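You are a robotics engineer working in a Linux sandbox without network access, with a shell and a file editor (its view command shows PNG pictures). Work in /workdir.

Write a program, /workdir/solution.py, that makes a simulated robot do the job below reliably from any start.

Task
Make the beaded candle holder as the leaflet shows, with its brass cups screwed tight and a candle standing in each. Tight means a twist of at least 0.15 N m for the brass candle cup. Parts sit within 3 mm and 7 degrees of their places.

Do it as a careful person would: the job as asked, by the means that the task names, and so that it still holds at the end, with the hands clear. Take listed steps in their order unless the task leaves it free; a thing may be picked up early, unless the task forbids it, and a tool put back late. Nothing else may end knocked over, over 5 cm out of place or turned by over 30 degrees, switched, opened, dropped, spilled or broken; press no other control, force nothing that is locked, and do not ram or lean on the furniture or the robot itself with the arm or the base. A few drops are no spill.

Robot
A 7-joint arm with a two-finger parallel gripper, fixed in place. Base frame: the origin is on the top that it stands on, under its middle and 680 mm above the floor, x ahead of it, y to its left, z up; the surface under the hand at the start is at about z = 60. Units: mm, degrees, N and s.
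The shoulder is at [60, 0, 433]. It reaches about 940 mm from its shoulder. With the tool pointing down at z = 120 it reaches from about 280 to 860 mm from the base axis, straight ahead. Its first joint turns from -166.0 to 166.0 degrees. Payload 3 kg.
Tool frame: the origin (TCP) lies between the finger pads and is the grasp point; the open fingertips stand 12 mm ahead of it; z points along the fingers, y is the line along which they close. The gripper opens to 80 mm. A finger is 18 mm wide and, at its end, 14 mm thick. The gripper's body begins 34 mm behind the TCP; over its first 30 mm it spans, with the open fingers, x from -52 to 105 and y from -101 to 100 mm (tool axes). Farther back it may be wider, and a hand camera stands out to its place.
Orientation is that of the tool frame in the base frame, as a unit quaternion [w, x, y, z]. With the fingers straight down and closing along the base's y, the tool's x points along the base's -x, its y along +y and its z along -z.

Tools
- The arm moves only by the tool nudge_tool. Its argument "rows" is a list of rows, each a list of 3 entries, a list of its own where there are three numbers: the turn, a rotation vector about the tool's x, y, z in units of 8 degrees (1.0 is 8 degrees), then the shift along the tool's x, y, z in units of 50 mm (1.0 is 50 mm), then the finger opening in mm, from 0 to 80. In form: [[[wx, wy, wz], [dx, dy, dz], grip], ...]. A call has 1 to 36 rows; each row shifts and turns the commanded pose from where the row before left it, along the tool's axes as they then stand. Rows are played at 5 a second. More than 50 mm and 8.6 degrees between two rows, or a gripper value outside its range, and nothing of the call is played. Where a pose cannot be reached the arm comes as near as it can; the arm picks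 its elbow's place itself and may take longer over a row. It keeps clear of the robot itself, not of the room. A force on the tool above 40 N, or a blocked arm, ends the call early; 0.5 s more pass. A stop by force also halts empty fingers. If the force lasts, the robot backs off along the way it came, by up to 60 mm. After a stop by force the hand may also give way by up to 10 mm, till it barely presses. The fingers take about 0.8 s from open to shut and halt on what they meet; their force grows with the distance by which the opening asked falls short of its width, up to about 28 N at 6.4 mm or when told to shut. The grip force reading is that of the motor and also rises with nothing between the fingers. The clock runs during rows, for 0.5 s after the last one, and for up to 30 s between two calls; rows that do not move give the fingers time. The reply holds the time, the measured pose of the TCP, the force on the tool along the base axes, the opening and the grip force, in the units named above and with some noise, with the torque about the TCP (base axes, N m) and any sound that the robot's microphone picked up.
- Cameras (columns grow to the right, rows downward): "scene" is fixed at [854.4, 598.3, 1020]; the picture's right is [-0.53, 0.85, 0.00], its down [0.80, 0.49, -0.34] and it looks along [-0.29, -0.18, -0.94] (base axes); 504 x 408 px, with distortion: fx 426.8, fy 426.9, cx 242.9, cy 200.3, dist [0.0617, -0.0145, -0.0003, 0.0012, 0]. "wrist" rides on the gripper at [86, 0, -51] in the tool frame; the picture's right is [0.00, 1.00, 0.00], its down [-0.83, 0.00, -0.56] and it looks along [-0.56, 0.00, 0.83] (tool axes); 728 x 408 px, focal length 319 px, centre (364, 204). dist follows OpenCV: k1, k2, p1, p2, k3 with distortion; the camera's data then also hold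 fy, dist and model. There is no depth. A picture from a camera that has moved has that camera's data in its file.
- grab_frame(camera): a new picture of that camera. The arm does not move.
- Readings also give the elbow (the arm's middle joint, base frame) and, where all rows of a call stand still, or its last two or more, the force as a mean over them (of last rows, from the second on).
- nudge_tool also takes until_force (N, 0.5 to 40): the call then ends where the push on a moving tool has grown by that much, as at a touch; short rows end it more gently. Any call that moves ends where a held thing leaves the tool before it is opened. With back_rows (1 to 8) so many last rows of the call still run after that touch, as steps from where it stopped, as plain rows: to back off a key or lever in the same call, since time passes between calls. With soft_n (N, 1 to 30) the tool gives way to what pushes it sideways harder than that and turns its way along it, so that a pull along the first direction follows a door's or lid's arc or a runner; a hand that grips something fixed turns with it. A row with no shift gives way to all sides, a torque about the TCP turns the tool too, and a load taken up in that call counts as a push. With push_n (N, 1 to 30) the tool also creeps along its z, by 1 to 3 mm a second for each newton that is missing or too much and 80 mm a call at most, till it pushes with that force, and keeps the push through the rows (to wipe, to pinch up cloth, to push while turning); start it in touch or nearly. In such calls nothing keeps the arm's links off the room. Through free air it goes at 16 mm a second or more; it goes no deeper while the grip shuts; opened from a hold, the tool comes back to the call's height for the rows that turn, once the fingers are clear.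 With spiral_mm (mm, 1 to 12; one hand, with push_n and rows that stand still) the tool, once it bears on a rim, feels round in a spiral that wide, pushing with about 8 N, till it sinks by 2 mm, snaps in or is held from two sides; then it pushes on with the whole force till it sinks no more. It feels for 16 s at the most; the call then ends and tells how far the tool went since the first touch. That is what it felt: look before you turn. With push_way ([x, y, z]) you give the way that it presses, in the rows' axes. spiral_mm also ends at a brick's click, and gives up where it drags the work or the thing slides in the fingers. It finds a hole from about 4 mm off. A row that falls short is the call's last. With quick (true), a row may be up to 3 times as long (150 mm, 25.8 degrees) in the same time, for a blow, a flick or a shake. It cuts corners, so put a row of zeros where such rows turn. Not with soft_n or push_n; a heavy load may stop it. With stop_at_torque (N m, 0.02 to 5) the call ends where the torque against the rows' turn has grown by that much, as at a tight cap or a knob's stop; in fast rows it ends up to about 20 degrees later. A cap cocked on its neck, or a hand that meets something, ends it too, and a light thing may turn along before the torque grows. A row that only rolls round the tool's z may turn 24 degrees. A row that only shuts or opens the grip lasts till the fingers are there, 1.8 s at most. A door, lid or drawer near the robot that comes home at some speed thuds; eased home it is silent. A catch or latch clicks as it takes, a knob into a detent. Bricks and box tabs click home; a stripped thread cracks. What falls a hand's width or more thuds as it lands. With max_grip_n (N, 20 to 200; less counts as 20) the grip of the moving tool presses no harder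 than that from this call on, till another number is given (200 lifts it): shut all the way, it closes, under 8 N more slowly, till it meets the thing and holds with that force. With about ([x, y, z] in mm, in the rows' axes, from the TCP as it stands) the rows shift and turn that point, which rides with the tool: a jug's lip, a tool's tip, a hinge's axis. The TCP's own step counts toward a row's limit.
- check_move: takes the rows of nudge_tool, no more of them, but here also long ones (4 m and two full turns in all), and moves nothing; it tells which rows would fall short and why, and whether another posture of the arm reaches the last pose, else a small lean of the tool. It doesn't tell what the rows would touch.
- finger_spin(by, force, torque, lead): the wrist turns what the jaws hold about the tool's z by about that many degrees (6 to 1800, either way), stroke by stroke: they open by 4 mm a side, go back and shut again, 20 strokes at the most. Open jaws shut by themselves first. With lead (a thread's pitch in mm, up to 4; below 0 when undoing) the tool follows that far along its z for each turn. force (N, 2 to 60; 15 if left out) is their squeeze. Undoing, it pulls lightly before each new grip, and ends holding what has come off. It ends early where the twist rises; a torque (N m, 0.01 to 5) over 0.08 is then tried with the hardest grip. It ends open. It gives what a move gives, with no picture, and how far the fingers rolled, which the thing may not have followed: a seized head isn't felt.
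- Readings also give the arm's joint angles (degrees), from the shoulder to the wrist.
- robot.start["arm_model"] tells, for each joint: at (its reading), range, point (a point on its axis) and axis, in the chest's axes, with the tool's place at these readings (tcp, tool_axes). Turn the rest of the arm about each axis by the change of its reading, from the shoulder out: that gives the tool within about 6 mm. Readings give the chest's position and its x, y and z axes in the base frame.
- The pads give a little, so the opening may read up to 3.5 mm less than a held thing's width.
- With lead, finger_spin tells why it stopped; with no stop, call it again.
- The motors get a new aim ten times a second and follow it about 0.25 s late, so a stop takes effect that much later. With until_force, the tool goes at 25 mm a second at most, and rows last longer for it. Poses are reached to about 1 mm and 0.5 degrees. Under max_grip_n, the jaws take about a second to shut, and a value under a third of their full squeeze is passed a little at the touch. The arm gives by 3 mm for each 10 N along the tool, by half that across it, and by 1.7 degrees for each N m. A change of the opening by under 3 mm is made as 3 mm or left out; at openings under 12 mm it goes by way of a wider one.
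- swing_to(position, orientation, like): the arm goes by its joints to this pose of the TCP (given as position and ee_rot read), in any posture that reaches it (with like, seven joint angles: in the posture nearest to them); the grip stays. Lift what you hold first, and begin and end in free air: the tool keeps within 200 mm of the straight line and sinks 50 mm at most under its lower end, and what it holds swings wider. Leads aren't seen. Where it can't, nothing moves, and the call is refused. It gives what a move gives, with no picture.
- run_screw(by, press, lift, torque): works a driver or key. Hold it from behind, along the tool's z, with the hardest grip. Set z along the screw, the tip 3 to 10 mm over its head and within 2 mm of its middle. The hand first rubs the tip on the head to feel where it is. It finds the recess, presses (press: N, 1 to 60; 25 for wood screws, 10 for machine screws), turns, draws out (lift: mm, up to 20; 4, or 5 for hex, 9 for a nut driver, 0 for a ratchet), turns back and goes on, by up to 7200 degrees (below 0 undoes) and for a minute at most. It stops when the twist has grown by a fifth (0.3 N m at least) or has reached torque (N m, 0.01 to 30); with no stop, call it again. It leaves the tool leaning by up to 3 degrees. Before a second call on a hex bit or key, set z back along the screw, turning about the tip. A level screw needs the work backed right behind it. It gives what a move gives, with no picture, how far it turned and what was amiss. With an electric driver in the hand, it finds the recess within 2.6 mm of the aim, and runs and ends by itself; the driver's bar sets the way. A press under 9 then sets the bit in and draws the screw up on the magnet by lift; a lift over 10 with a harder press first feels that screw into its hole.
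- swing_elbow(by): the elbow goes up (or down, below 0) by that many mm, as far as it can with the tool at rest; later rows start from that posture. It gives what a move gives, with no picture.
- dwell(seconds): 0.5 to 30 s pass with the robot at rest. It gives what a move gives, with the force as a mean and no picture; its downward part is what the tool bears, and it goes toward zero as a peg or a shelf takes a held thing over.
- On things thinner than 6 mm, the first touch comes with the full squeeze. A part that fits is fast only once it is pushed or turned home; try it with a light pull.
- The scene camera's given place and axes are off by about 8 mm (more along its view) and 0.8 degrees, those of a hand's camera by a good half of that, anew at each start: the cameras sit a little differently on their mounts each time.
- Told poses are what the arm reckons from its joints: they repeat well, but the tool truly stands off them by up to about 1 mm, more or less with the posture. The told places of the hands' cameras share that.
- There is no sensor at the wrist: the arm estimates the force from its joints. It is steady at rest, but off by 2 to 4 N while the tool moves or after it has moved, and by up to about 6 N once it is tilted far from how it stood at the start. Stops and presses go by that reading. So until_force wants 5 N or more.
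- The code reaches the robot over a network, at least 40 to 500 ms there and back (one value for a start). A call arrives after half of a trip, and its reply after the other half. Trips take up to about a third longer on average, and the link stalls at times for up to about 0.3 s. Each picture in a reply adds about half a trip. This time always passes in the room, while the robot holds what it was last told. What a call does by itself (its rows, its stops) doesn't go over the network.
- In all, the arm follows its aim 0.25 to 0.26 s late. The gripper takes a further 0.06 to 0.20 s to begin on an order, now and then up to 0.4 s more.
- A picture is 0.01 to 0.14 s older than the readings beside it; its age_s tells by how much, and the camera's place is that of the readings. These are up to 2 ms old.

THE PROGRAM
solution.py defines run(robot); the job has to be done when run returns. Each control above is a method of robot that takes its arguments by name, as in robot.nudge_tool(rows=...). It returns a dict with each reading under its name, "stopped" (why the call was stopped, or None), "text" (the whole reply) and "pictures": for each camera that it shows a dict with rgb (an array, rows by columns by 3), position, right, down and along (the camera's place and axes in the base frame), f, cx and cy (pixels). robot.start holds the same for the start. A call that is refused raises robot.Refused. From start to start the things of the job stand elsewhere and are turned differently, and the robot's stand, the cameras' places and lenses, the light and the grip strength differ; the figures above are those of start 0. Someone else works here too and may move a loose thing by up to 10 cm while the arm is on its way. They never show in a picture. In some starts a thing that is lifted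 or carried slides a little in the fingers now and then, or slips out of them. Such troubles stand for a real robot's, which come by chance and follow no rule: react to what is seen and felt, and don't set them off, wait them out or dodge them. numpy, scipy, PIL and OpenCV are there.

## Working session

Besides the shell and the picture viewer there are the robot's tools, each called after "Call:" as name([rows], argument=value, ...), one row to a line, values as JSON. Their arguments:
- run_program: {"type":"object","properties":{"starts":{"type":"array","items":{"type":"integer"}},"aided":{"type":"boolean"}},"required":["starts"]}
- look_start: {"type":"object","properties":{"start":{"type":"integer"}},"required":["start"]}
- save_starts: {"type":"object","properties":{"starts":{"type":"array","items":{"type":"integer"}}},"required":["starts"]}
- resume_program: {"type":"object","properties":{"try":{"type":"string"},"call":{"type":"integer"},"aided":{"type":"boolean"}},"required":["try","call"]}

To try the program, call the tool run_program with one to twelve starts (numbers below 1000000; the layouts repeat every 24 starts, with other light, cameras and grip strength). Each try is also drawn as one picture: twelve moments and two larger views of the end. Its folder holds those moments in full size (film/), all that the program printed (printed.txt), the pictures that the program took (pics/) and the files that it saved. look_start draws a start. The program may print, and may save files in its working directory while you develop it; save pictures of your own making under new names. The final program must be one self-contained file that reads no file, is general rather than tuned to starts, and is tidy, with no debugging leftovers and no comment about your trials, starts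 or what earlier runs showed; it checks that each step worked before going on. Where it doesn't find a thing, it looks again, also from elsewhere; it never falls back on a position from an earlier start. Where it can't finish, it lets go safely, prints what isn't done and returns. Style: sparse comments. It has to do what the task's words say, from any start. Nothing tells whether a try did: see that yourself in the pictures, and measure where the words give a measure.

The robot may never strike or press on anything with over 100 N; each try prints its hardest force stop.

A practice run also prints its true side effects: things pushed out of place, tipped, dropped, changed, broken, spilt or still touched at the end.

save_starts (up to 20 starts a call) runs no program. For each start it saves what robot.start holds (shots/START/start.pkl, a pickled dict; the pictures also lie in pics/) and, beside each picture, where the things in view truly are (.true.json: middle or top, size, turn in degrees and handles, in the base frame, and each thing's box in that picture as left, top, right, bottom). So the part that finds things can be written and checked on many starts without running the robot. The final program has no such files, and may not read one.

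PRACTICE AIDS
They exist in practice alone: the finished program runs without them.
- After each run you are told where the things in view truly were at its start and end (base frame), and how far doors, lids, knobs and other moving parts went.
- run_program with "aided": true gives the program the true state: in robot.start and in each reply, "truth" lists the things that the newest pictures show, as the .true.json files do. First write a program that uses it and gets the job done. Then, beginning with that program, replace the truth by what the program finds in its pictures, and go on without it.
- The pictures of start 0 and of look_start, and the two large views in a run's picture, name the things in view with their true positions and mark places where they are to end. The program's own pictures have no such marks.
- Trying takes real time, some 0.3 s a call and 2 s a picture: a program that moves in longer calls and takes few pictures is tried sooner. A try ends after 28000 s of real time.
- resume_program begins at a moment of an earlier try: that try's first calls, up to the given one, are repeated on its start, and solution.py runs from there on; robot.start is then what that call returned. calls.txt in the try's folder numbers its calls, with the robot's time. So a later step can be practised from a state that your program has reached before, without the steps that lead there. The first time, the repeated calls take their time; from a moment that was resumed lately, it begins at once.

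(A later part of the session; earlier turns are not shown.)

```bash
cd /workdir && cat dev/a_kin.py dev/b_things.py dev/c_view.py
```

```text
from contextlib import suppress
from itertools import islice, product
from operator import itemgetter

import cv2
import numpy as np
from scipy.spatial.transform import Rotation

UP = np.array([0.0, 0.0, 1.0])


def unit(v):
    return v / np.linalg.norm(v, axis=-1, keepdims=True)


def wrap(angle, period=360.0):
    return (angle + period / 2) % period - period / 2


def heading(v):
    return float(np.degrees(np.arctan2(v[1], v[0])))


def turn(axis, angle):
    c, s = np.cos(np.radians(angle)), np.sin(np.radians(angle))
    i, j = (axis + 1) % 3, (axis + 2) % 3
    m = np.eye(3)
    m[i, i], m[i, j], m[j, i], m[j, j] = c, -s, s, c
    return m


def from_rotvec(v):
    return Rotation.from_rotvec(v, degrees=True).as_matrix()


def to_rotvec(m):
    return Rotation.from_matrix(m).as_rotvec(degrees=True)


def facing(yaw, tilt=0.0):
    """Tool axes with the camera looking towards yaw and the fingers leaning that way by tilt."""
    return turn(2, yaw) @ turn(1, -tilt) @ np.diag([-1.0, 1.0, -1.0])


def yaw_tilt(rot):
    yaw = heading(rot[:, 1]) - 90
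    ahead = turn(2, yaw)[:, 0]
    return yaw, float(np.degrees(np.arctan2(rot[:, 2] @ ahead, -rot[2, 2])))


def upending(axis):
    """The least turn that brings an axis upright."""
    pivot = np.cross(axis, UP) + (1e-9, 0, 0)
    return from_rotvec(unit(pivot) * np.degrees(np.arccos(np.clip(axis[2], -1, 1))))


def level_distance(a, b):
    return np.linalg.norm(np.subtract(a, b)[..., :2], axis=-1)


# ---------------------------------------------------------------- the arm and its room

SHOULDER = np.array([60.0, 0.0, 433.0])
LINKS = [(0, 0, 0), (0, 0, -90), (0, 316, 90), (82.5, 0, 90), (-82.5, 384, -90), (0, 0, 90), (88, 0, 90)]
LIMITS = np.array([[-164, 164], [-99, 99], [-164, 164], [6, 174], [-164, 164], [-33, 179], [-209, 119]])
UPPER, FORE = np.hypot(316, 82.5), np.hypot(384, 82.5)
UPPER_BEND, FORE_BEND = np.arctan2(82.5, 316), np.arctan2(82.5, 384)
# link, two ends in its frame, radius
CAPSULES = [(2, (0, 0, -316), (0, 0, -70), 57), (2, (0, 0, -70), (82, 50, 0), 56),
            (3, (0, 0, -57), (0, 0, 57), 56), (3, (0, 0, 50), (-82, 100, 0), 56),
            (4, (0, 0, -260), (0, 0, -200), 56), (4, (0, 0, -200), (0, 80, -60), 42),
            (4, (0, 80, -60), (0, 80, 0), 50), (5, (0, 0, 0), (88, 10, 0), 52),
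            (6, (0, 0, -30), (0, 0, 62), 46)]
# low and high corners in the tool frame
HAND = np.array([[(-21, -101, -60), (21, 101, -34)], [(-30, -103, -145), (30, 103, -60)],
                 [(-52, -18, -77), (-21, 18, -36)], [(78, -14, -80), (114, 14, -43)],
                 [(21, -6, -98), (86, 6, -62)]], float)


def link_frames(joints):
    q = joints
    place, rot, frames = SHOULDER, np.eye(3), []
    for (a, d, twist), angle in zip(LINKS, (q[0], q[1], q[2], -q[3], q[4], 180 - q[5], q[6] + 45)):
        place = place + rot[:, 0] * a
        rot = rot @ turn(0, twist)
        place = place + rot[:, 2] * d
        rot = rot @ turn(2, angle)
        frames.append((place, rot))
    return frames


def solve_joints(place, rot):
    """The posture for a tool pose with the elbow upright and the joints well inside their ranges, or None."""
    def dot(a, b):
        return (a * b).sum(-1, keepdims=True)

    def angle_about(axis, a, b):
        return np.degrees(np.arctan2(dot(np.cross(a, b), axis), dot(a, b)))

    q7 = np.tile(np.arange(LIMITS[6, 0] + 4, LIMITS[6, 1] - 3, 1.0), 2)[:, None]
    side = np.repeat([1.0, -1.0], len(q7) // 2)[:, None]
    z7 = rot[:, 2]
    x6 = -np.cos(np.radians(q7)) * rot[:, 0] + np.sin(np.radians(q7)) * rot[:, 1]
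    z6 = np.cross(z7, x6)
    line = place - 207 * z7 - 88 * x6 - SHOULDER
    span = np.linalg.norm(line, axis=1, keepdims=True)
    line = line / span
    with np.errstate(invalid="ignore", divide="ignore"):
        at_shoulder = np.arccos((UPPER ** 2 + span ** 2 - FORE ** 2) / (2 * UPPER * span)) + UPPER_BEND
        at_wrist = np.arccos((FORE ** 2 + span ** 2 - UPPER ** 2) / (2 * FORE * span)) + FORE_BEND
        along = dot(line, z6)
        across = unit(z6 - along * line)
        share = along / np.tan(at_wrist) / np.sqrt(1 - along ** 2)
        out = share * across + side * np.sqrt(1 - share ** 2) * np.cross(line, across)
        z3 = np.cos(at_shoulder) * line + np.sin(at_shoulder) * out
        z5 = np.cos(at_wrist) * line - np.sin(at_wrist) * out
        z4 = np.cross(line, out)
        flip = np.sign(dot(z3[:, :2], line[:, :2]))
        q1 = np.arctan2(flip * z3[:, 1:2], flip * z3[:, :1])
        z2 = np.hstack([-np.sin(q1), np.cos(q1), 0 * q1])
        q = np.hstack([np.degrees(q1), flip * np.degrees(np.arccos(z3[:, 2:])), angle_about(z3, -z2, z4),
                       np.degrees(at_shoulder + at_wrist), angle_about(z5, z4, z6),
                       wrap(angle_about(z6, z7, z5) - 70) + 70, q7])
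        swivel = np.degrees(np.arccos(np.clip(dot(out, unit(UP - line[:, 2:] * line)), -1, 1)))[:, 0]
        ok = (leeway(q) > 4) & (swivel < 50)
    if not ok.any():
        return None
    return q[ok][np.argmin(swivel[ok] + 0.1 * abs(q[ok, 4]) + 2 * np.maximum(0, 12 - leeway(q[ok])))]


def leeway(joints):
    return np.minimum(joints - LIMITS[:, 0], LIMITS[:, 1] - joints).min(-1)


def trace(joints, shift):
    """The postures on a straight move, made with the least motion of the joints; None if it can't be made."""
    (start, rot), way = tool_pose(joints), [joints]
    for share in np.r_[np.linspace(0, 1, int(np.linalg.norm(shift) / 15) + 2)[1:], 1]:
        place, axes = tool_pose(way[-1])
        origins, pivots = zip(*((origin, frame[:, 2]) for origin, frame in link_frames(way[-1])))
        pivots = np.array(pivots) * np.c_[[1, 1, 1, -1, 1, -1, 1]]
        rates = np.hstack([np.cross(pivots, place - origins) / 1000, pivots]).T
        miss = np.r_[np.degrees(start + share * shift - place) / 1000, to_rotvec(rot @ axes.T)]
        way.append(way[-1] + rates.T @ np.linalg.solve(rates @ rates.T, miss))
    return np.array(way) if leeway(np.array(way[2:])).min() > 3 and abs(np.diff(way, axis=0)).max() < 15 else None


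def swept(start, end):
    """The postures on a move by the joints; None if the tool would sag or stray too far."""
    way = np.linspace(start, end, int((abs(end - start) / (1, 1, 1, 1, 3, 3, 5)).max()) + 2)
    places = np.array([tool_pose(joints)[0] for joints in np.linspace(start, end, 13)])
    line = unit(places[-1] - places[0] + 1e-6)
    stray = np.linalg.norm(np.cross(places - places[0], line), axis=1).max()
    return way if stray < 170 and places[:, 2].min() > places[[0, -1], 2].min() - 40 else None


def finger_boxes(opening):
    half = opening / 2
    boxes = np.array([[(-9, half, -6), (9, half + 14.5, 12)], [(-10, half + 6, -14), (10, half + 20, -6)],
                      [(-11, half + 9, -34), (11, half + 27, -14)]], float)
    return np.concatenate([boxes, np.sort(boxes * [1, -1, 1], axis=1)])


def tool_pose(joints):
    place, rot = link_frames(joints)[6]
    return place + 207 * rot[:, 2], rot @ turn(2, 135)


def hand_boxes(opening, load=None):
    boxes = [HAND + [[-3], [3]], finger_boxes(opening)]
    return np.concatenate(boxes if load is None else boxes + [[(load.min(0), load.max(0))]])


def hand_gap(place, rot, boxes, points, floor=-np.inf):
    middle, half = boxes.mean(1), (boxes[:, 1] - boxes[:, 0]) / 2
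    gap = min(25, (place[2] + middle @ rot[2] - half @ abs(rot[2])).min() - floor)
    local = (points - place) @ rot
    local = local[((local > boxes[:, 0].min(0) - gap) & (local < boxes[:, 1].max(0) + gap)).all(1)]
    if len(local):
        d = abs(local[:, None] - middle) - half
        gap = min(gap, (np.linalg.norm(np.maximum(d, 0), axis=2) + np.minimum(d.max(2), 0)).min())
    return gap


def arm_gap(joints, points, floor=-np.inf):
    frames, gap = link_frames(joints), np.inf
    for link, a, b, radius in CAPSULES:
        origin, rot = frames[link]
        a, ab = origin + rot @ a, rot @ np.subtract(b, a)
        d = points - a
        d -= np.clip(d @ ab / (ab @ ab), 0, 1)[:, None] * ab
        gap = min(gap, np.sqrt((d * d).sum(1).min()) - radius, min(a[2], a[2] + ab[2]) - radius - floor)
    return gap


# ---------------------------------------------------------------- the things

def tint(a, b, along, across, dark=-2.4, bright=0.1):
    """Likeness to a range of colours, given by log(R/G) and log(G/B), their spread and the log brightness."""
    axes = turn(2, heading((a, b)))[:2, :2] / (along, across)

    def likeness(rgb):
        level = np.log(rgb)
        mean = level.mean(-1)
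        off = (((level[..., :2] - level[..., 1:] - (a, b)) @ axes) ** 2).sum(-1)
        return 1 / (1 + (off + ((mean - np.clip(mean, dark, bright)) / 0.15) ** 2) ** 2)
    return likeness


def lathe(profile, sides, step=None):
    radii, levels = np.array(profile, float).T
    if step:
        fine = np.linspace(levels[0], levels[-1], int(np.ptp(levels) / step) + 2)
        radii, levels = np.interp(fine, levels, radii), fine
    angles = np.linspace(0, 2 * np.pi, sides, endpoint=False)
    return np.array([(r * np.cos(a), r * np.sin(a), z) for r, z in zip(radii, levels) for a in angles])


def plate(length, width, levels, radii=(2, 2)):
    points = []
    for k, (sx, sy) in enumerate([(1, 1), (-1, 1), (-1, -1), (1, -1)]):
        r = radii[sx > 0]
        for a in np.radians(np.linspace(0, 90, 12) + 90 * k):
            x, y = sx * (length / 2 - r) + r * np.cos(a), sy * (width / 2 - r) + r * np.sin(a)
            points += [(x, y, z) for z in levels]
    return np.array(points)


def lattice(xs, ys, z, step):
    return np.array(list(product(*(np.linspace(a, b, int((b - a) / step) + 2) for a, b in (xs, ys)), [z])), float)


class Kind:
    """Convex pieces for seeing, and a skin of points for keeping clear."""

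    def __init__(self, name, likeness, pieces, skin, height, flat=False):
        self.name, self.likeness, self.pieces, self.skin = name, likeness, pieces, skin
        self.height, self.flat, self.round = height, flat, False


class Turned(Kind):
    """A thing with an axis, made of (radius, height) profiles. It is gripped `grip` mm above its foot."""

    def __init__(self, name, likeness, profiles, height, grip=0, width=0, sides=40):
        super().__init__(name, likeness, [lathe(p, sides) for p in profiles],
                         np.concatenate([lathe(p, 16, 6) for p in profiles]), height)
        self.round, self.grip, self.width = sides > 8, grip, width
        self.radius = max(r for p in profiles for r, _ in p)


def bead(name, likeness, half, height, sides=40):
    profile = half + [(r, height - z) for r, z in reversed(half)]
    return Turned(name, likeness, [profile], height, max(14, height / 2 + 3), 2 * half[-1][0], sides)


DRUM = [(12.95, 0.38), (14.19, 1.2), (14.72, 3.1)]
SAUCER = [(12, 0.1), (16.46, 1.2), (18.57, 2.6), (19.88, 4.2), (20.16, 6), (20.36, 8)]
FACETED = [(9.49, 0.27), (15.97, 6.44)]
TEAL = bead("teal bead", tint(-0.56, 0.01, 0.35, 0.14), DRUM, 24)
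PURPLE = bead("purple bead", tint(0.28, -0.5, 0.25, 0.14), DRUM, 24)
PINK = bead("pink bead", tint(0.39, -0.12, 0.2, 0.11), SAUCER, 16)
GREEN = bead("green bead", tint(-0.35, 0.43, 0.22, 0.13), SAUCER, 16)
YELLOW = bead("yellow bead", tint(0.18, 0.87, 0.35, 0.09, -1.9), FACETED, 22, 8)
ORANGE = bead("orange bead", tint(0.51, 0.67, 0.28, 0.1, -1.9), FACETED, 22, 8)
BALL = bead("wooden bead", tint(0.19, 0.28, 0.16, 0.06, -1.7),
            [(7.63, 0), (11.28, 2.5), (13.64, 5), (15.43, 8), (16.55, 11.5), (16.87, 15)], 30)
CUP = Turned("brass cup", tint(0.36, 1.05, 0.7, 0.17, -2.8),
             [[(8.86, 0), (8.86, 11.5)], [(17.5, 11.2), (18.93, 13.05)], [(13.25, 12), (13.25, 33)]], 33, 35, 26)
CANDLE = Turned("candle", tint(0.16, 0.39, 0.16, 0.05, -1.7),
                [[(9.5, 0), (11.02, 3), (11.02, 74.2), (8.77, 80), (3.2, 85.7)]], 86, 68, 22)
CANDLE.skin = np.vstack([CANDLE.skin, (0, 0, 95)])
ROD = Turned("rod", lambda rgb: np.zeros(rgb.shape[:-1]), [[(2.74, -104), (2.74, -1.8), (1.7, 0)]], -10, sides=16)
BASE = Kind("base", tint(0, 0, 0.06, 0.06, -0.45, 0.25), [plate(229.46, 65.59, [22.3], (16.35, 28.42))],
            lattice((-115, 115), (-33, 33), 24, 9), 24, True)
BOARD = Kind("board", tint(0.23, 0.19, 0.16, 0.05, -1.5, -0.6), [plate(131.9, 271.9, [0, 7.75])],
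             lattice((-66, 66), (-136, 136), 7, 14), 8, True)
SHEET = lattice((-211, 211), (0, 263), 0, 17) @ [[1, 0, 0], [0, 0.534, 1], [0, 0, 0]]
LEAFLET = Kind("leaflet", tint(0.02, 0.02, 0.09, 0.07, -0.55, 0.25), [SHEET],
               np.vstack([SHEET, lattice((-211, 211), (0, 263), 0, 25) @ [[1, 0, 0], [0, -0.2, 1], [0, 0, 0]] + (0, 193, 0)]), 265)
TABLE = tint(0.16, 0.24, 0.16, 0.05, -0.8)

PEGS = [(x, y) for y in (108, 36, -36, -108) for x in (-36, 36)]
KITS = [[YELLOW, PURPLE, BALL, TEAL, TEAL, BALL, PINK, PINK], [GREEN, ORANGE, CUP, CANDLE, CUP, CANDLE, CUP, CANDLE]]
RACK = lattice((14, 58), (-134, 62), 24, 9)
ROD_TOPS = [(-78, 0, 70), (0, 0, 128), (78, 0, 70)]
STEPS = [(TEAL, 0), (TEAL, 2), (BALL, 1), (PINK, 0), (PINK, 2), (YELLOW, 1), (GREEN, 1), (BALL, 1),
         (CUP, 0), (CUP, 2), (CUP, 1), (CANDLE, 0), (CANDLE, 2), (CANDLE, 1)]
THREAD, TWIST = 4.5, 0.22
STAND = lattice((-150, 168), (-140, 225), 105, 20)


# ---------------------------------------------------------------- seeing

class Body:
    """A thing of a known kind; place is the middle of its foot, and its lowest `sunk` mm are out of sight."""

    def __init__(self, kind, place, rot=np.eye(3), sunk=0):
        self.kind, self.place, self.rot, self.sunk = kind, np.array(place, float), rot, sunk
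        self.strayed = False

    def at(self, local):
        return self.place + np.asarray(local, float) @ self.rot.T

    def pieces(self):
        return [self.at(piece) for piece in self.kind.pieces]

    def skin(self):
        return self.at(self.kind.skin)

    def flipped(self):
        return Body(self.kind, self.at((0, 0, self.kind.height)), self.rot @ turn(0, 180))

    def copy(self):
        return Body(self.kind, self.place, self.rot, self.sunk)

    @property
    def middle(self):
        return self.at((0, 0, self.kind.height / 2))

    @property
    def upright(self):
        return self.rot[2, 2] > 0.99


class Lens:
    """The hand's camera: its told place in the tool's frame, the error of that, and the colour of white."""

    def __init__(self, picture, place, rot):
        self.eye = (picture["position"] - place) @ rot
        self.axes = rot.T @ np.column_stack([picture["right"], picture["down"], picture["along"]])
        self.mount, self.white = np.zeros(6), None


class View:
    def __init__(self, picture, lens, place, rot, opening, load=None):
        self.rgb = cv2.GaussianBlur(np.asarray(picture["rgb"], np.float32), (0, 0), 0.6) + 6
        self.told_eye, self.told_axes = place + rot @ lens.eye, rot @ lens.axes
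        self.focal, self.centre = picture["f"], np.array([picture["cx"], picture["cy"]])
        self.lens, self.slack = lens, np.zeros(3)
        carried = [np.array(list(product(*box.T))) for box in finger_boxes(opening)] + (load.pieces() if load else [])
        self.carried = [place + points @ rot.T for points in carried]
        self.refresh()

    def refresh(self):
        self.eye = self.told_eye + self.told_axes @ self.lens.mount[:3] + self.slack
        self.axes = self.told_axes @ from_rotvec(self.lens.mount[3:])
        self.blind = np.ones(self.rgb.shape[:2], np.uint8)
        self.blind[3:-3, 3:-3] = 0
        for points in self.carried:
            self.paint(self.blind, points, 5)

    def project(self, points):
        local = (points - self.eye) @ self.axes
        return local[..., :2] / np.maximum(local[..., 2:], 1) * self.focal + self.centre

    def hull(self, points):
        points = points[(points - self.eye) @ self.axes[:, 2] > 15]
        if len(points) < 3:
            return points[:0]
        return points[cv2.convexHull(self.project(points).astype(np.float32), returnPoints=False)[:, 0]]

    def paint(self, mask, points, rim=0):
        corners = np.round(self.project(self.hull(points))).astype(np.int32)
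        if len(corners):
            cv2.fillConvexPoly(mask, corners, 1)
            if rim:
                cv2.polylines(mask, [corners], True, 1, rim)

    def colours(self, pixels):
        return sample(self.rgb, pixels)

    def mask_of(self, bodies, rim):
        mask = np.zeros_like(self.blind)
        for body in bodies:
            for piece in body.pieces():
                self.paint(mask, piece, rim)
        return mask

    def cover(self, body, others):
        """Mask of what the fingers and nearer things hide of the body."""
        mask = self.blind.copy()
        distance = np.linalg.norm(body.middle - self.eye)
        for other in others:
            nearer = other.middle[2] > body.middle[2] if body.kind.flat else (
                not other.kind.flat and np.linalg.norm(other.middle - self.eye) < distance)
            if other is not body and nearer:
                for piece in other.pieces():
                    self.paint(mask, piece, 5)
        return mask

    def outline(self, body, mask=None, spacing=3.0):
        """Points of the body's contour and its outward normals in the picture."""
        pieces, points, normals = body.pieces(), [np.zeros((0, 3))], [np.zeros((0, 2))]
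        for piece in pieces:
            ends = self.hull(piece)
            if len(ends) < 3:
                continue
            ends = np.vstack([ends, ends[:1]])
            sides = np.diff(self.project(ends), axis=0)
            lengths = np.linalg.norm(sides, axis=1)
            marks = np.r_[0, np.cumsum(lengths)]
            way = np.arange(0, marks[-1] - 0.01, max(spacing, marks[-1] / 3000))
            k = np.searchsorted(marks, way, "right") - 1
            found = ends[k] + ((way - marks[k]) / lengths[k])[:, None] * (ends[k + 1] - ends[k])
            keep = (found - body.place) @ body.rot[:, 2] > (body.sunk or -np.inf)
            if mask is not None:
                hidden = mask.copy()
                for other in pieces:
                    if other is not piece:
                        self.paint(hidden, other)
                keep &= ~masked(hidden, self.project(found))
            points.append(found[keep])
            normals.append((sides[k] / lengths[k, None] @ [[0, -1], [1, 0]])[keep])
        return np.concatenate(points), np.concatenate(normals)

    def edges(self, kind, pixels, normals, reach):
        """How far along each normal the picture's edge lies; nan where there is none."""
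        steps = np.arange(-reach - 3, reach + 3.01, 0.5)
        line = pixels[:, None] + steps[:, None] * normals[:, None]
        side = normals[:, None, ::-1] * (1, -1)
        strip = (self.colours(line - side) + self.colours(line) + self.colours(line + side)) / 3
        strength = contrast((strip[:, 2:] - strip[:, :-2]) / strip.mean(1, keepdims=True))[:, 3:-3]
        like = kind.likeness(strip / self.lens.white)
        steps = steps[4:-4]
        weight = (0.25 + like[:, :-8] * (1 - 0.6 * like[:, 8:])) * np.exp(-0.5 * (steps / reach) ** 2)
        peak = (strength[:, 1:-1] >= strength[:, :-2]) & (strength[:, 1:-1] >= strength[:, 2:])
        k = np.argmax(peak * (np.minimum(strength, 0.25 + 0.2 * strength) * weight)[:, 1:-1], axis=1) + 1
        a, b, c = (strength[np.arange(len(k)), k + j] for j in (-1, 0, 1))
        offsets = steps[k] + 0.25 * (a - c) / np.minimum(a - 2 * b + c, -1e-9)
        return np.where((b >= np.maximum(a, c)) & (b > 0.03), offsets, np.nan)

    def measure(self, body, others, reach):
        """Contour points, their misses in pixels and the pixels gained per mm of shift."""
        points, normals = self.outline(body, self.cover(body, others))
        if len(points) < 8:
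            return np.zeros((0, 3)), np.zeros(0), np.zeros((0, 3))
        pixels = self.project(points)
        depth = (points - self.eye) @ self.axes[:, 2]
        gain = np.column_stack([normals * self.focal, -((pixels - self.centre) * normals).sum(1)]) / depth[:, None]
        return points, self.edges(body.kind, pixels, normals, reach), gain @ self.axes.T


def sample(image, pixels):
    return cv2.remap(image, pixels.astype(np.float32), None, cv2.INTER_LINEAR, borderMode=cv2.BORDER_REPLICATE)


def masked(mask, pixels):
    column = np.clip(np.round(pixels[..., 0]), 0, mask.shape[1] - 1).astype(int)
    row = np.clip(np.round(pixels[..., 1]), 0, mask.shape[0] - 1).astype(int)
    return mask[row, column] > 0


def contrast(change):
    """Size of a relative change of colour, with shading counting less than hue."""
    shade = change.mean(-1)
    return np.sqrt(5 * ((change - shade[..., None]) ** 2).sum(-1) + 0.3 * shade ** 2)


class Loose:
    """Bodies that move as one, with the shifts and turns (one sigma each) that they are free to make."""

    def __init__(self, bodies, shifts, turns=(), pivot=None):
        self.bodies, self.pivot = bodies, bodies[0].middle if pivot is None else np.array(pivot)
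        self.ways = np.array([np.r_[s, 0, 0, 0] for s in shifts] + [np.r_[0, 0, 0, t] for t in turns])

    def columns(self, points, gain):
        return np.hstack([gain, np.radians(np.cross(points - self.pivot, gain))]) @ self.ways.T

    def move(self, amounts, lift):
        step = amounts @ self.ways
        shift, rot = step[:3] + lift * UP, from_rotvec(step[3:])
        for body in self.bodies:
            body.place, body.rot = self.pivot + shift + rot @ (body.place - self.pivot), rot @ body.rot
        self.pivot = self.pivot + shift


def resting(bodies, give=20.0):
    turns = [] if bodies[0].kind.round and bodies[0].upright else [give * UP]
    return Loose(bodies, [(give, 0, 0), (0, give, 0)], turns)


def fit(views, groups, others, reaches=(8, 4, 2, 2), calibrate=False):
    """Moves the groups till their contours lie on the edges. When calibrating, the camera's mount
    and the height of everything are free too; the change of height is returned."""
    starts = np.cumsum([0] + [len(group.ways) for group in groups])
    extra = np.r_[30, 5, 5, 5, 1, 1, 1, np.full(3 * len(views), 0.3)] if calibrate else np.zeros(0)
    n = starts[-1]
    total, raised = np.zeros(n + len(extra)), 0.0
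    for reach in reaches:
        rows, misses = [], []
        for (v, view), (g, group) in product(enumerate(views), enumerate(groups)):
            for body in group.bodies:
                points, miss, gain = view.measure(body, others, reach)
                seen = ~np.isnan(miss)
                points, gain = points[seen], gain[seen]
                block = np.zeros((len(points), len(total)))
                block[:, starts[g]:starts[g + 1]] = group.columns(points, gain)
                if calibrate:
                    spin = np.radians(np.cross(points - view.eye, gain))
                    block[:, n:n + 7] = np.hstack([gain[:, 2:], -gain @ view.axes, -spin @ view.axes])
                    block[:, n + 7 + 3 * v:n + 10 + 3 * v] = -gain
                    block[:, n:] *= extra
                rows.append(block)
                misses.append(miss[seen])
        rows, misses, step = np.concatenate(rows), np.concatenate(misses), np.zeros(len(total))
        for scale in (reach, reach / 2, reach / 3, reach / 4):
            weight = 0.16 / (1 + ((misses - rows @ step) / scale) ** 2)
            step = np.linalg.solve(rows.T * weight @ rows + np.eye(len(total)), rows.T @ (weight * misses) - total)
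        total += step
        change = step[n:] * extra
        for g, group in enumerate(groups):
            group.move(step[starts[g]:starts[g + 1]], change[0] if calibrate else 0)
        if calibrate:
            raised += change[0]
            views[0].lens.mount += change[1:7]
            for view, slack in zip(views, change[7:].reshape(-1, 3)):
                view.slack += slack
                view.refresh()
    return raised


def agreement(views, body, others):
    """The share of the body's visible contour that lies on an edge, and the length of that contour."""
    misses = np.concatenate([view.measure(body, others, 3)[1] for view in views])
    return (float((abs(np.nan_to_num(misses, nan=9)) < 1.0).mean()) if len(misses) else 0.0), len(misses)


def fill(views, body, others):
    """How much of what should show of the body has its colour."""
    found = [np.zeros(0)]
    for view in views:
        mask = np.zeros_like(view.blind)
        for piece in body.kind.pieces:
            view.paint(mask, body.at(np.maximum(piece, (-np.inf, -np.inf, body.sunk))))
        found.append(body.kind.likeness(view.rgb[mask > view.cover(body, others)] / view.lens.white))
    found = np.concatenate(found)
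    return float(found.mean()) if len(found) else 0.0


def shows(views, body, others):
    """From 0 to 1, how surely the body is where it is thought to be."""
    return agreement(views, body, others)[0] * min(1.0, fill(views, body, others) / 0.6)


def all_show(views, bodies, others):
    """The same for a group; None if too little of it is in sight."""
    bodies = [body for body in bodies if body.kind is not ROD]
    lengths = np.array([agreement(views, body, others)[1] for body in bodies])
    if lengths.sum() < 30:
        return None
    return np.average([shows(views, body, others) for body in bodies], weights=lengths)
```

```bash
cd /workdir && cat dev/d_find.py dev/e_arm.py
```

```text
class Chart:
    """The pictures laid over one another on level planes round a spot."""
    STEP = 5

    def __init__(self, views, spot, span):
        self.views, self.images, self.layers = views, {}, {}
        way = np.arange(-span, span + 1, self.STEP)
        self.grid = np.stack(np.meshgrid(spot[0] + way, spot[1] + way, [0.0], indexing="ij"), -1)[:, :, 0]

    def blend(self, images, z):
        total, count = np.zeros((2, *self.grid.shape[:2]))
        for view, image in zip(self.views, images):
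            pixels = view.project(self.grid + z * UP)
            seen = ~masked(view.blind, pixels)
            total += seen * sample(image, pixels)
            count += seen
        return cv2.GaussianBlur(total / np.maximum(count, 1), (0, 0), 1)

    def layer(self, likeness, z):
        if likeness not in self.images:
            self.images[likeness] = [2 * likeness(view.rgb / view.lens.white) - 1 for view in self.views]
        if (likeness, z) not in self.layers:
            self.layers[likeness, z] = self.blend(self.images[likeness], z)
        return self.layers[likeness, z]

    def match(self, probes, table):
        """Score, place and axes of the best pose for a list of (likeness, point, weight)."""
        best = -np.inf, None, None
        for yaw in range(0, 360, 4):
            rot, score = turn(2, yaw), 0
            for likeness, point, weight in probes:
                shift = np.round(rot[:2] @ point / self.STEP).astype(int)
                score = score + weight * np.roll(self.layer(likeness, table + point[2]), -shift, (0, 1))
            k = np.unravel_index(np.argmax(score), score.shape)
            if score[k] > best[0]:
                best = score[k], self.grid[k] + table * UP, rot
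        return best[0] / sum(abs(weight) for _, _, weight in probes), best[1], best[2]


def board_probes(parts):
    """Probes for a board with parts on it, given as (kind, (x, y))."""
    return ([(kind.likeness, (x, y, 50 if kind is CANDLE else 22), 1) for kind, (x, y) in parts] +
            [(BOARD.likeness, (x, y, 8), 0.4) for x, y in product((-58, 0, 58), (-72, 0, 72))] +
            [(BOARD.likeness, (0, y, 8), 0.4) for y in (-126, 126)] +
            [(BOARD.likeness, (x, y, 8), -0.3) for x, y in [*product((-78, 78), (-72, 72)), (0, -148), (0, 148)]])


BASE_PROBES = ([(BASE.likeness, (x, y, 22), 1) for x, y in product((-95, -40, 40, 95), (-20, 20))] +
               [(BASE.likeness, (x, y, 22), -1) for x, y in product((-80, 0, 80), (-48, 48))] +
               [(BASE.likeness, (x, 0, 22), -2) for x in (-128, 128)])
LEAFLET_PROBES = ([(LEAFLET.likeness, (x, 0.534 * z, z), 1) for x, z in product((-200, -70, 70, 200), (12, 70))] +
                  [(TABLE, (x, -10, 0), 1) for x in (-200, -70, 70, 200)] + [(TABLE, (x, 5, 0), 2) for x in (-224, 224)])


def likely_spots(views, kind, known, spot, z):
    """Places where the pictures show something of the kind's colour that no known thing explains."""
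    images = []
    for view in views:
        edges = np.hypot(*(contrast(change) for change in np.gradient(np.log(view.rgb), axis=(0, 1))))
        unknown = view.mask_of([body for body in known if not body.kind.flat], 5) == 0
        rims = cv2.morphologyEx(view.mask_of([body for body in known if body.kind.flat], 0), cv2.MORPH_GRADIENT,
                                np.ones((5, 5)))
        busy = cv2.GaussianBlur(np.clip(edges / 0.04 - 0.5, 0, 1) * (unknown > (rims | view.blind)), (0, 0), 6)
        images.append(cv2.GaussianBlur(kind.likeness(view.rgb / view.lens.white) * unknown, (0, 0), 4) * busy)
    chart = Chart(views, spot, 450)
    score = cv2.GaussianBlur(chart.blend(images, z), (0, 0), 1.2)
    peaks = (score >= cv2.dilate(score, np.ones((5, 5)))) & (score > 0.15 * score.max())
    return chart.grid[peaks][np.argsort(-score[peaks])[:10]]


def resting_axes(kind):
    """The ways that a loose part may stand or lie."""
    if kind is BALL:
        return [np.eye(3)]
    leans = {CUP: (50, 106), CANDLE: (90,)}.get(kind, (35, 90))
    lying = [turn(2, yaw) @ turn(1, lean) for lean in leans for yaw in range(0, 360, 30)]
    return [np.eye(3)] + [turn(0, 180)] * (kind is CUP) + lying


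def find_hole(views, ball):
    """Turns a ball so that its hole lies on the darkest spot; tells how dark that is."""
    lean, yaw = np.arccos(np.linspace(1, 0, 4000)), 2.39996 * np.arange(4000)
    axes = np.column_stack([np.sin(lean) * np.cos(yaw), np.sin(lean) * np.sin(yaw), np.cos(lean)])
    across = unit(np.cross(axes, (1, 0.01, 0)))
    angles = np.linspace(0, 2 * np.pi, 10, endpoint=False)[:, None]
    ring = np.cos(angles) * across[:, None] + np.sin(angles) * np.cross(axes, across)[:, None]
    total, weight = 0, 0.3
    for view, end in product(views, (axes, -axes)):
        spots = [view.project(ball.middle + out * end[:, None] + r * ring) for out, r in ((13.5, 2.4), (14.3, 8.5))]
        bore, rim = (np.log(view.colours(pixels).mean(-1)) for pixels in spots)
        clear = np.clip(2 * end @ unit(view.eye - ball.middle) - 0.8, 0, 1) * ~masked(view.blind, spots[0]).any(1)
        total, weight = total + clear * (np.percentile(rim, 25, axis=1) - bore.mean(1)), weight + clear
    k, middle = np.argmax(total / weight), ball.middle
    ball.rot = upending(axes[k]).T
    ball.place = middle - axes[k] * BALL.height / 2
    return (total / weight)[k]


# ---------------------------------------------------------------- moving

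class Trouble(Exception):
    pass


class Arm:
    def __init__(self, robot):
        self.robot, self.opening = robot, 80.0
        self.read(robot.start)
        self.aim = self.place, self.rot
        self.lens = Lens(robot.start["pictures"]["wrist"], self.place, self.rot)

    def read(self, reply):
        self.place = np.array(reply["position"], float)
        self.rot = Rotation.from_quat(np.roll(reply["ee_rot"], -1)).as_matrix()
        self.joints, self.width, self.stopped = np.array(reply["joint angles"]), reply["width"], reply["stopped"]
        note_reply(self, reply)  #D
        return reply

    def moved(self, reply, place, rot):
        self.read(reply)
        arrived = not self.stopped and np.linalg.norm(self.place - place) < 5
        self.aim = (place, rot) if arrived else (self.place, self.rot)
        return arrived

    def slide(self, place, rot=None, step=40, **guard):
        """A straight move; tells whether it got there."""
        start, before = self.aim
        spin = np.zeros(3) if rot is None else to_rotvec(before.T @ rot)
        n = int(np.ceil(max(np.linalg.norm(place - start) / step, np.linalg.norm(spin) / 7.5, 1)))
        shift, rots = (place - start) / n, [before @ from_rotvec(spin * k / n) for k in range(n + 1)]
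        rows = [[(spin / n / 8).tolist(), (shift @ rots[k] / 50).tolist(), self.opening] for k in range(n)]
        for k in range(0, n, 36):
            end = min(k + 36, n)
            if not self.moved(self.robot.nudge_tool(rows=rows[k:end], **guard), start + end * shift, rots[end]):
                return False
        return True

    def rise(self, by, step=40):
        return self.slide(self.aim[0] + by * UP, step=step)

    def settle(self, place, rot=None):
        for _ in range(3):
            if not self.slide(self.aim[0] + place - self.place, rot) or level_distance(place, self.place) < 0.35:
                break

    def swing(self, joints):
        """A move by the joints; None if it is refused."""
        place, rot = tool_pose(joints)
        quaternion = np.roll(Rotation.from_matrix(rot).as_quat(), 1)
        try:
            reply = self.robot.swing_to(position=place.tolist(), orientation=quaternion.tolist(), like=joints.tolist())
        except self.robot.Refused:
            log("   REFUSED", self.joints, joints)  #D
            return None
        log("   POSTURE", reply["joint angles"], joints) if abs(reply["joint angles"] - joints).max() > 15 else 0  #D
        return self.moved(reply, place, rot)

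    def grip(self, opening):
        self.opening = float(min(opening, 80))
        self.moved(self.robot.nudge_tool(rows=[[[0, 0, 0], [0, 0, 0], self.opening]]), *self.aim)

    def screw(self, by, torque):
        """Rolls what is between the fingers; gives the angle rolled and whether the twist was reached."""
        reply = self.read(self.robot.finger_spin(by=by, lead=1, torque=torque))
        self.aim, self.opening = (self.place, self.rot), self.width
        log("spin", by, reply.get("fingers rolled"), self.stopped, self.place, self.width)  #D
        return abs(reply["fingers rolled"]), "twist" in (self.stopped or "")

    def look(self, load=None):
        was = self.place  #D
        self.read(self.robot.dwell(seconds=0.5))
        LAST["drift"] = self.place - was  #D
        reply = self.robot.grab_frame(camera="wrist")
        note_picture(self, reply)  #D
        picture = reply["pictures"]["wrist"]
        return View(picture, self.lens, self.place, self.rot, self.width, load)
```

```bash
cd /workdir && cat dev/f_scene.py
```

```text
# ---------------------------------------------------------------- what is on the table

class Scene:
    def __init__(self, views, spot):
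        """Finds the table's height, the boards with their parts, the base and the leaflet."""
        chart = Chart(views, spot, 700)
        levels = {z: [chart.match(board_probes(zip(kit, PEGS)), z) for kit in KITS] for z in range(-60, 141, 20)}
        self.table = max(levels, key=lambda z: sum(score for score, _, _ in levels[z]))
        found = levels[self.table] + [chart.match(probes, self.table) for probes in (BASE_PROBES, LEAFLET_PROBES)]
        log("coarse", self.table, [round(f[0], 2) for f in found])  #D
        if min(score for score, _, _ in found) < 0.45:
            raise Trouble("the kit is not all in sight")
        *self.boards, self.base, self.leaflet = (Body(kind, place, rot) for kind, (_, place, rot) in
                                                 zip((BOARD, BOARD, BASE, LEAFLET), found))
        loads = [[Body(kind, board.at((x, y, 8)), board.rot, 16 * (kind is CANDLE)) for kind, (x, y) in zip(kit, PEGS)]
                 for kit, board in zip(KITS, self.boards)]
        self.parts, self.missing, self.stacks, self.rods = loads[0] + loads[1], [], [[], [], []], []
        self.clutter, self.shunned = np.zeros((0, 3)), []
        groups = [resting([board] + load) for board, load in zip(self.boards, loads)] + [resting([self.base])]
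        self.calibrate(views, groups, (14, 10, 6, 4, 3))
        twins = [Body(BASE, self.base.place, self.base.rot @ turn(2, angle)) for angle in (0, 180)]
        for twin in twins:
            fit(views, [resting([twin])], self.parts, (6, 3, 2))
        self.base = max(twins, key=lambda twin: agreement(views, twin, self.parts)[0])
        self.rods = [Body(ROD, self.base.at(top), sunk=24 - top[2]) for top in ROD_TOPS]

    def holder(self):
        return [self.base] + self.rods + [part for stack in self.stacks for part in stack]

    def bodies(self):
        return self.holder() + self.boards + self.parts

    def calibrate(self, views, groups, reaches):
        self.table += fit(views, groups, self.bodies(), reaches, calibrate=True)
        self.leaflet.place[2] = self.table

    def refine(self, views):
        self.calibrate(views, [resting(self.holder())] + [resting([b]) for b in self.boards + self.parts], (6, 4, 2, 2))
        fit(views, [resting([self.leaflet])], [], (14, 10, 6, 3))

    def map_clutter(self, views):
        """Whatever is neither bare table nor a known thing is taken to be 40 mm high."""
        chart = Chart(views, self.base.place, 520)
        points, bare = chart.grid + self.table * UP, np.zeros(chart.grid.shape[:2], np.uint8)
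        for view in views:
            known, pixels = view.mask_of(self.bodies() + [self.leaflet], 15), view.project(points)
            plain = TABLE(view.colours(pixels) / view.lens.white) > 0.3
            bare |= ~masked(view.blind, pixels) & (plain | masked(known, pixels))
        bare = cv2.morphologyEx(bare, cv2.MORPH_CLOSE, np.ones((5, 5)))
        self.clutter = points[::3, ::3][bare[::3, ::3] == 0] + 40 * UP

    def load_of(self, board):
        return [part for part in self.parts if (abs(in_frame(part, board.place, board.rot).middle[:2]) < (66, 136)).all()]

    def ground(self, point):
        """The height of what a loose part would rest on."""
        return max([self.table] + [self.table + flat.kind.height for flat in self.boards + [self.base]
                                   if level_distance(flat.skin(), point).min() < 10])

    def follow(self, views, group):
        """Fits things that move as one, if they still show close to where they were; tells whether they do."""
        rest, best, found = [body for body in self.bodies() if body not in group], 0.35, None
        for give, reaches in ((2, (4, 2, 2)), (20, (12, 7, 4, 2)), (20, (28, 18, 10, 5, 2))):
            trial = [body.copy() for body in group]
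            fit(views, [resting(trial, give)], rest + trial, reaches)
            sure = all_show(views, trial, rest + trial)
            if sure is None and give == 2:
                return None
            if (sure or 0) > best:
                best, found = sure + 0.1, trial
            if best > 0.8:
                break
        log("    follow", group[0].kind.name, "%.2f" % (best - 0.1), found and found[0].place - group[0].place) if best < 0.65 or level_distance(found[0].place, group[0].place) > 4 else 0  #D
        for body, fitted in zip(group, found or []):
            body.place, body.rot = fitted.place, fitted.rot
        return found is not None

    def update(self, views, kind, rod):
        """Checks all that the pictures show, and looks for what has moved, first on the rod that is in work."""
        for group in [self.holder()] + [[board] + self.load_of(board) for board in self.boards]:
            flat = group[0]
            if self.follow(views, group) is False:
                parts = [in_frame(part, flat.place, flat.rot) for part in group[1:]]
                probes = BASE_PROBES if flat is self.base else board_probes((p.kind, p.place[:2]) for p in parts)
                score, place, rot = Chart(views, flat.place, 300).match(probes, self.table)
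                log("   rematch", flat.kind.name, "%.2f" % score, place - flat.place, wrap(heading(rot[:, 0]) - heading(flat.rot[:, 0])))  #D
                if score > 0.4:
                    flat.place, flat.rot = place, rot if rot[:, 0] @ flat.rot[:, 0] > 0 else rot @ turn(2, 180)
                    for body, local in zip(group[1:], parts):
                        body.place, body.rot = flat.at(local.place), flat.rot @ local.rot
                    self.follow(views, group)
        for part in list(self.parts):
            if self.follow(views, [part]) is False:
                self.parts.remove(part)
                self.missing.append(part)
        for part in list(self.missing):
            if part.kind is kind is self.wanted(rod) and level_distance(part.place, self.rods[rod].place) < 20:
                self.stack(part.copy(), rod)
                if self.top(views, rod)[0] > 0.6:
                    log("   landed on its rod")  #D
                    self.missing.remove(part)
                    continue
                self.unstack(rod)
            found = self.search(views, part.kind, likely_spots(views, part.kind, self.bodies() + [self.leaflet],
                                                               part.place, self.table + 20))
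            if found:
                self.missing.remove(part)
                self.parts.append(found)

    def search(self, views, kind, spots):
        """The part that best explains the pictures at one of the spots, if any does."""
        best, found = 0.45, None
        for spot in spots:
            others = [body for body in self.bodies() if level_distance(body.place, spot) < 250]
            for rot in resting_axes(kind):
                part = Body(kind, (0, 0, 0), rot)
                part.place = np.r_[(spot - part.middle)[:2], self.ground(spot) - part.skin()[:, 2].min()]
                spin = [] if kind.round else [20 * rot[:, 2]]
                fit(views, [Loose([part], np.diag([15, 15, 4]), [*(8 * rot.T[:2]), *spin] * (kind is not BALL))],
                    others, (14, 10, 6, 4, 2))
                share, length = agreement(views, part, others)
                sure = shows(views, part, others) * min(1, length / 50) + 0.03 * part.upright
                if sure > best and abs(part.skin()[:, 2].min() - self.table - 15) < 19:
                    best, found = sure, part
            if best > 0.75:
                break
        log("   search", kind.name, len(spots), "best %.2f" % best, found and found.middle, found and found.rot[:, 2] * 10, found and true_offset(found))  #D
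        if found and kind is BALL:
            dark = find_hole(views, found)
            log("   hole %.2f" % dark, found.rot[:, 2] * 10)  #D
        if found and kind not in (CUP, CANDLE) and found.rot[2, 2] < 0:
            found = found.flipped()
        if found:
            found.strayed = True
        return found

    def seat(self, kind, rod):
        """Where the foot of the next part on a rod belongs."""
        stack, top = self.stacks[rod], self.rods[rod].place
        if kind is CANDLE:
            return stack[-1].at((0, 0, 13))
        return np.r_[top[:2], self.table + 24 + sum(part.kind.height for part in stack) - (kind is CUP)]

    def wanted(self, rod):
        """The kind of part that a rod takes next."""
        return ([kind for kind, where in STEPS if where == rod] + [None])[len(self.stacks[rod])]

    def top(self, views, rod):
        """How surely the top part of a rod shows, and its pose, which may be higher than its seat."""
        part, best = self.stacks[rod][-1], (0, None)
        others = [body for body in self.bodies() if body is not part]
        for lift in (0, 4, 10, 20):
            trial = Body(part.kind, part.place + lift * UP, part.rot, part.sunk)
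            fit(views, [Loose([trial], np.diag([0.5, 0.5, 3]), [20 * UP] * (not part.kind.round))], others, (8, 4, 2, 2))
            best = max(best, (shows(views, trial, others), trial), key=first)
            if best[0] > 0.8:
                break
        return best

    def stack(self, part, rod):
        part.place, part.rot = self.seat(part.kind, rod), upending(part.rot[:, 2]) @ part.rot
        part.sunk = 20 * (part.kind is CANDLE)
        self.stacks[rod].append(part)
        self.rods[rod].sunk += part.kind.height

    def unstack(self, rod):
        self.rods[rod].sunk -= self.stacks[rod][-1].kind.height
        return self.stacks[rod].pop()

    def mouth(self, kind, rod):
        """Where that foot first meets the holder."""
        return self.stacks[rod][-1].at((0, 0, CUP.height)) if kind is CANDLE else self.rods[rod].place


class Room:
    """The obstacles as points: flat things that the fingers may come close to, and all the others."""

    def __init__(self, scene, *without):
        self.floor = scene.table
        skins = [(body.kind.flat, body.skin()) for body in scene.bodies() + [scene.leaflet] if body not in without]
        self.flat = np.vstack([skin for flat, skin in skins if flat] + [scene.boards[1].at(RACK), scene.clutter])
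        self.tall = np.vstack([skin for flat, skin in skins if not flat] + [STAND])
        self.high, self.shunned = self.tall[self.tall[:, 2] > self.floor + 30], scene.shunned

    def gap(self, joints, boxes):
        """The least gap on a way through the air."""
        place, rot = tool_pose(joints)
        return min(hand_gap(place, rot, boxes, self.flat, self.floor), hand_gap(place, rot, boxes, self.tall),
                   arm_gap(joints, self.high, self.floor + 10) / 2)

    def cost(self, place, rot, opening):
        """How tight it is for the arm to work at a pose; infinite if it can't."""
        boxes = hand_boxes(opening)
        hand = hand_gap(place, rot, boxes, self.tall)
        if hand < 1.5 or hand_gap(place, rot, boxes, self.flat, self.floor) < 1:
            return np.inf
        above = solve_joints(place + HOVER * UP, rot)
        way = None if above is None else trace(above, -HOVER * UP)
        if way is None:
            return np.inf
        arm = min(arm_gap(joints, self.high, self.floor + 25) for joints in way[[0, -1]])
        if arm < -12:
            return np.inf
        strain = max(0, 19 - (way[:, 3] - LIMITS[3, 0]).min(), 14 - leeway(way).min())
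        failures = sum(np.linalg.norm(place - p) < 90 and np.linalg.norm(to_rotvec(rot.T @ r)) < 28
                       for p, r in self.shunned)
        return (max(0, 12 - hand) ** 2 / 10 + max(0, 35 - arm) ** 2 / 60 + strain ** 2 / 20 +
                (abs(way[:, 4]).max() / 35) ** 2 + 15 * failures)

    def climb(self, joints, height, boxes):
        """The posture after a straight rise to a height, upright or else leaning from or to the robot."""
        place = tool_pose(joints)[0]
        if height < place[2] + 2:
            return joints
        out = unit((place - SHOULDER) * (1, 1, 0))
        for lean in (0, 0.5, -0.5, 1, -1, 1.5):
            way = trace(joints, (height - place[2]) * (UP + lean * out))
            if way is not None and leeway(way[-1]) > 5:
                gaps = [self.gap(posture, boxes) for posture in way[:None if lean else 1]]
                if min(gaps) > min(15, gaps[0] - 1):
                    return way[-1]
        return None

    def routes(self, start, end, boxes):
        """Pairs of postures, above those given, between which the arm can swing; the lowest come first."""
        for height in np.arange(min(tool_pose(joints)[0][2] for joints in (start, end)), self.floor + 480, 15):
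            tops = [self.climb(joints, height, boxes) for joints in (start, end)]
            way = None if tops[0] is None or tops[1] is None else swept(*tops)
            if way is not None and all(self.gap(joints, boxes) >= 15 for part in (way[::8], way) for joints in part):
                yield tops


HOVER = 55
ASIDE = 50
first = itemgetter(0)


def holding_upright(yaw, axis):
    """Tool axes that look towards yaw and stand a thing upright whose axis is given in the tool's frame."""
    rot = facing(yaw, np.degrees(np.arctan2(-axis[0], -axis[2])))
    return upending(rot @ axis) @ rot


def in_frame(body, place, rot):
    return Body(body.kind, (body.place - place) @ rot, rot.T @ body.rot)


def from_frame(body, place, rot):
    return Body(body.kind, place + rot @ body.place, rot @ body.rot)


def entry(kind):
    """How far a part has to go on or in before it can be let go."""
    return {CUP: 2, CANDLE: 20}.get(kind, 12)


def plan_setting(scene, room, held, rod):
    """Cost and tool axes of the best way to put on a part that is held as given in the tool's frame."""
    foot, options = scene.mouth(held.kind, rod) - entry(held.kind) * UP, []
    for yaw in range(0, 360, 15):
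        rot = holding_upright(yaw, held.rot[:, 2])
        if -100 < yaw_tilt(rot)[1] < 35:
            options.append((room.cost(foot - rot @ held.place, rot, held.kind.width + 10), rot))
    return min(options, key=first, default=(np.inf, None))


def grasps(scene, part, tilt):
    """Places and axes of the tool for taking a part with the fingers leaning by tilt."""
    kind, axis = part.kind, part.rot[:, 2]
    if part.upright:
        place, yaws = part.at((0, 0, kind.grip)), range(0, 360, 10)
    else:
        place = part.at((0, 0, {CUP: 30, CANDLE: 58}.get(kind, kind.height / 2)))
        yaws = range(0, 360, 10) if axis[2] < -0.99 else (heading(axis), heading(axis) + 180)
    tips = 12 * np.cos(np.radians(tilt)) + 9 * np.sin(np.radians(abs(tilt)))
    place[2] = max(place[2], scene.ground(place) + tips + 2)
    return [(place, facing(yaw, tilt)) for yaw in yaws]


def plan_grasp(scene, room, part, rod):
    """Cost and pose of the best grasp, and the part as it will then be held. A grasp from which the part
    can't be put on costs at least ASIDE."""
    kind, best = part.kind, (np.inf, None, None, None)
    liked = -20 if kind is BALL else 0
    ends = [part] if part.upright or kind in (CUP, CANDLE) else [part, part.flipped()]
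    for tilt in sorted(range(-45, 26, 5), key=lambda t: abs(t - liked)):
        lean = (abs(tilt - liked) + 2 * max(0, tilt - 10)) / 10 * (1 + (kind is CUP)) * part.upright
        options = [(lean + room.cost(*pose, kind.width + 14), *pose) for pose in grasps(scene, part, tilt)
                   if lean < best[0]]
        for (cost, place, rot), end in product(sorted(options, key=first)[:2 - part.upright], ends):
            if cost < best[0]:
                held = in_frame(end, place, rot)
                slant = abs(yaw_tilt(holding_upright(0, held.rot[:, 2]))[1])
                cost += min(plan_setting(scene, room, held, rod)[0], ASIDE) + slant / 10 * (not part.upright)
                best = min(best, (cost, place, rot, end), key=first)
    return best


def plan_aside(scene, room, held, hand):
    """A tool pose that sets a held part down on free table, as upright as it can."""
    spots = scene.base.place + lattice((-250, 250), (-250, 250), 0, 25)
    things = np.vstack([room.flat, room.tall])
    spots = [spot for spot in spots if level_distance(things, spot).min() > 70]
    best = np.inf, None, None
    for spot in sorted(spots, key=lambda s: level_distance(s, hand) + abs(level_distance(s, SHOULDER) - 550))[:6]:
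        for tilt, yaw in product(range(-45, 26, 5), range(0, 360, 45)):
            rot = facing(yaw, tilt)
            lean = np.degrees(np.arccos(np.clip(rot[2] @ held.rot[:, 2], -1, 1)))
            place = spot + (1 - (held.skin() @ rot[2]).min()) * UP
            if lean < best[0]:
                best = min(best, (lean + room.cost(place, rot, held.kind.width + 14), place, rot), key=first)
    return best[1:]


def stranded(scene, part):
    """Whether the arm can reach a standing part only barely, or not without brushing the leaflet."""
    place, back, leaflet = part.place + 17 * UP, heading(SHOULDER - part.place), scene.leaflet.skin()
    postures = (solve_joints(place, facing(back + side, tilt)) for side, tilt in product((0, -15, 15), (0, -25, -35)))
    return level_distance(place, SHOULDER) > 600 and not any(
        joints is not None and arm_gap(joints, leaflet) > 15 for joints in postures)
```

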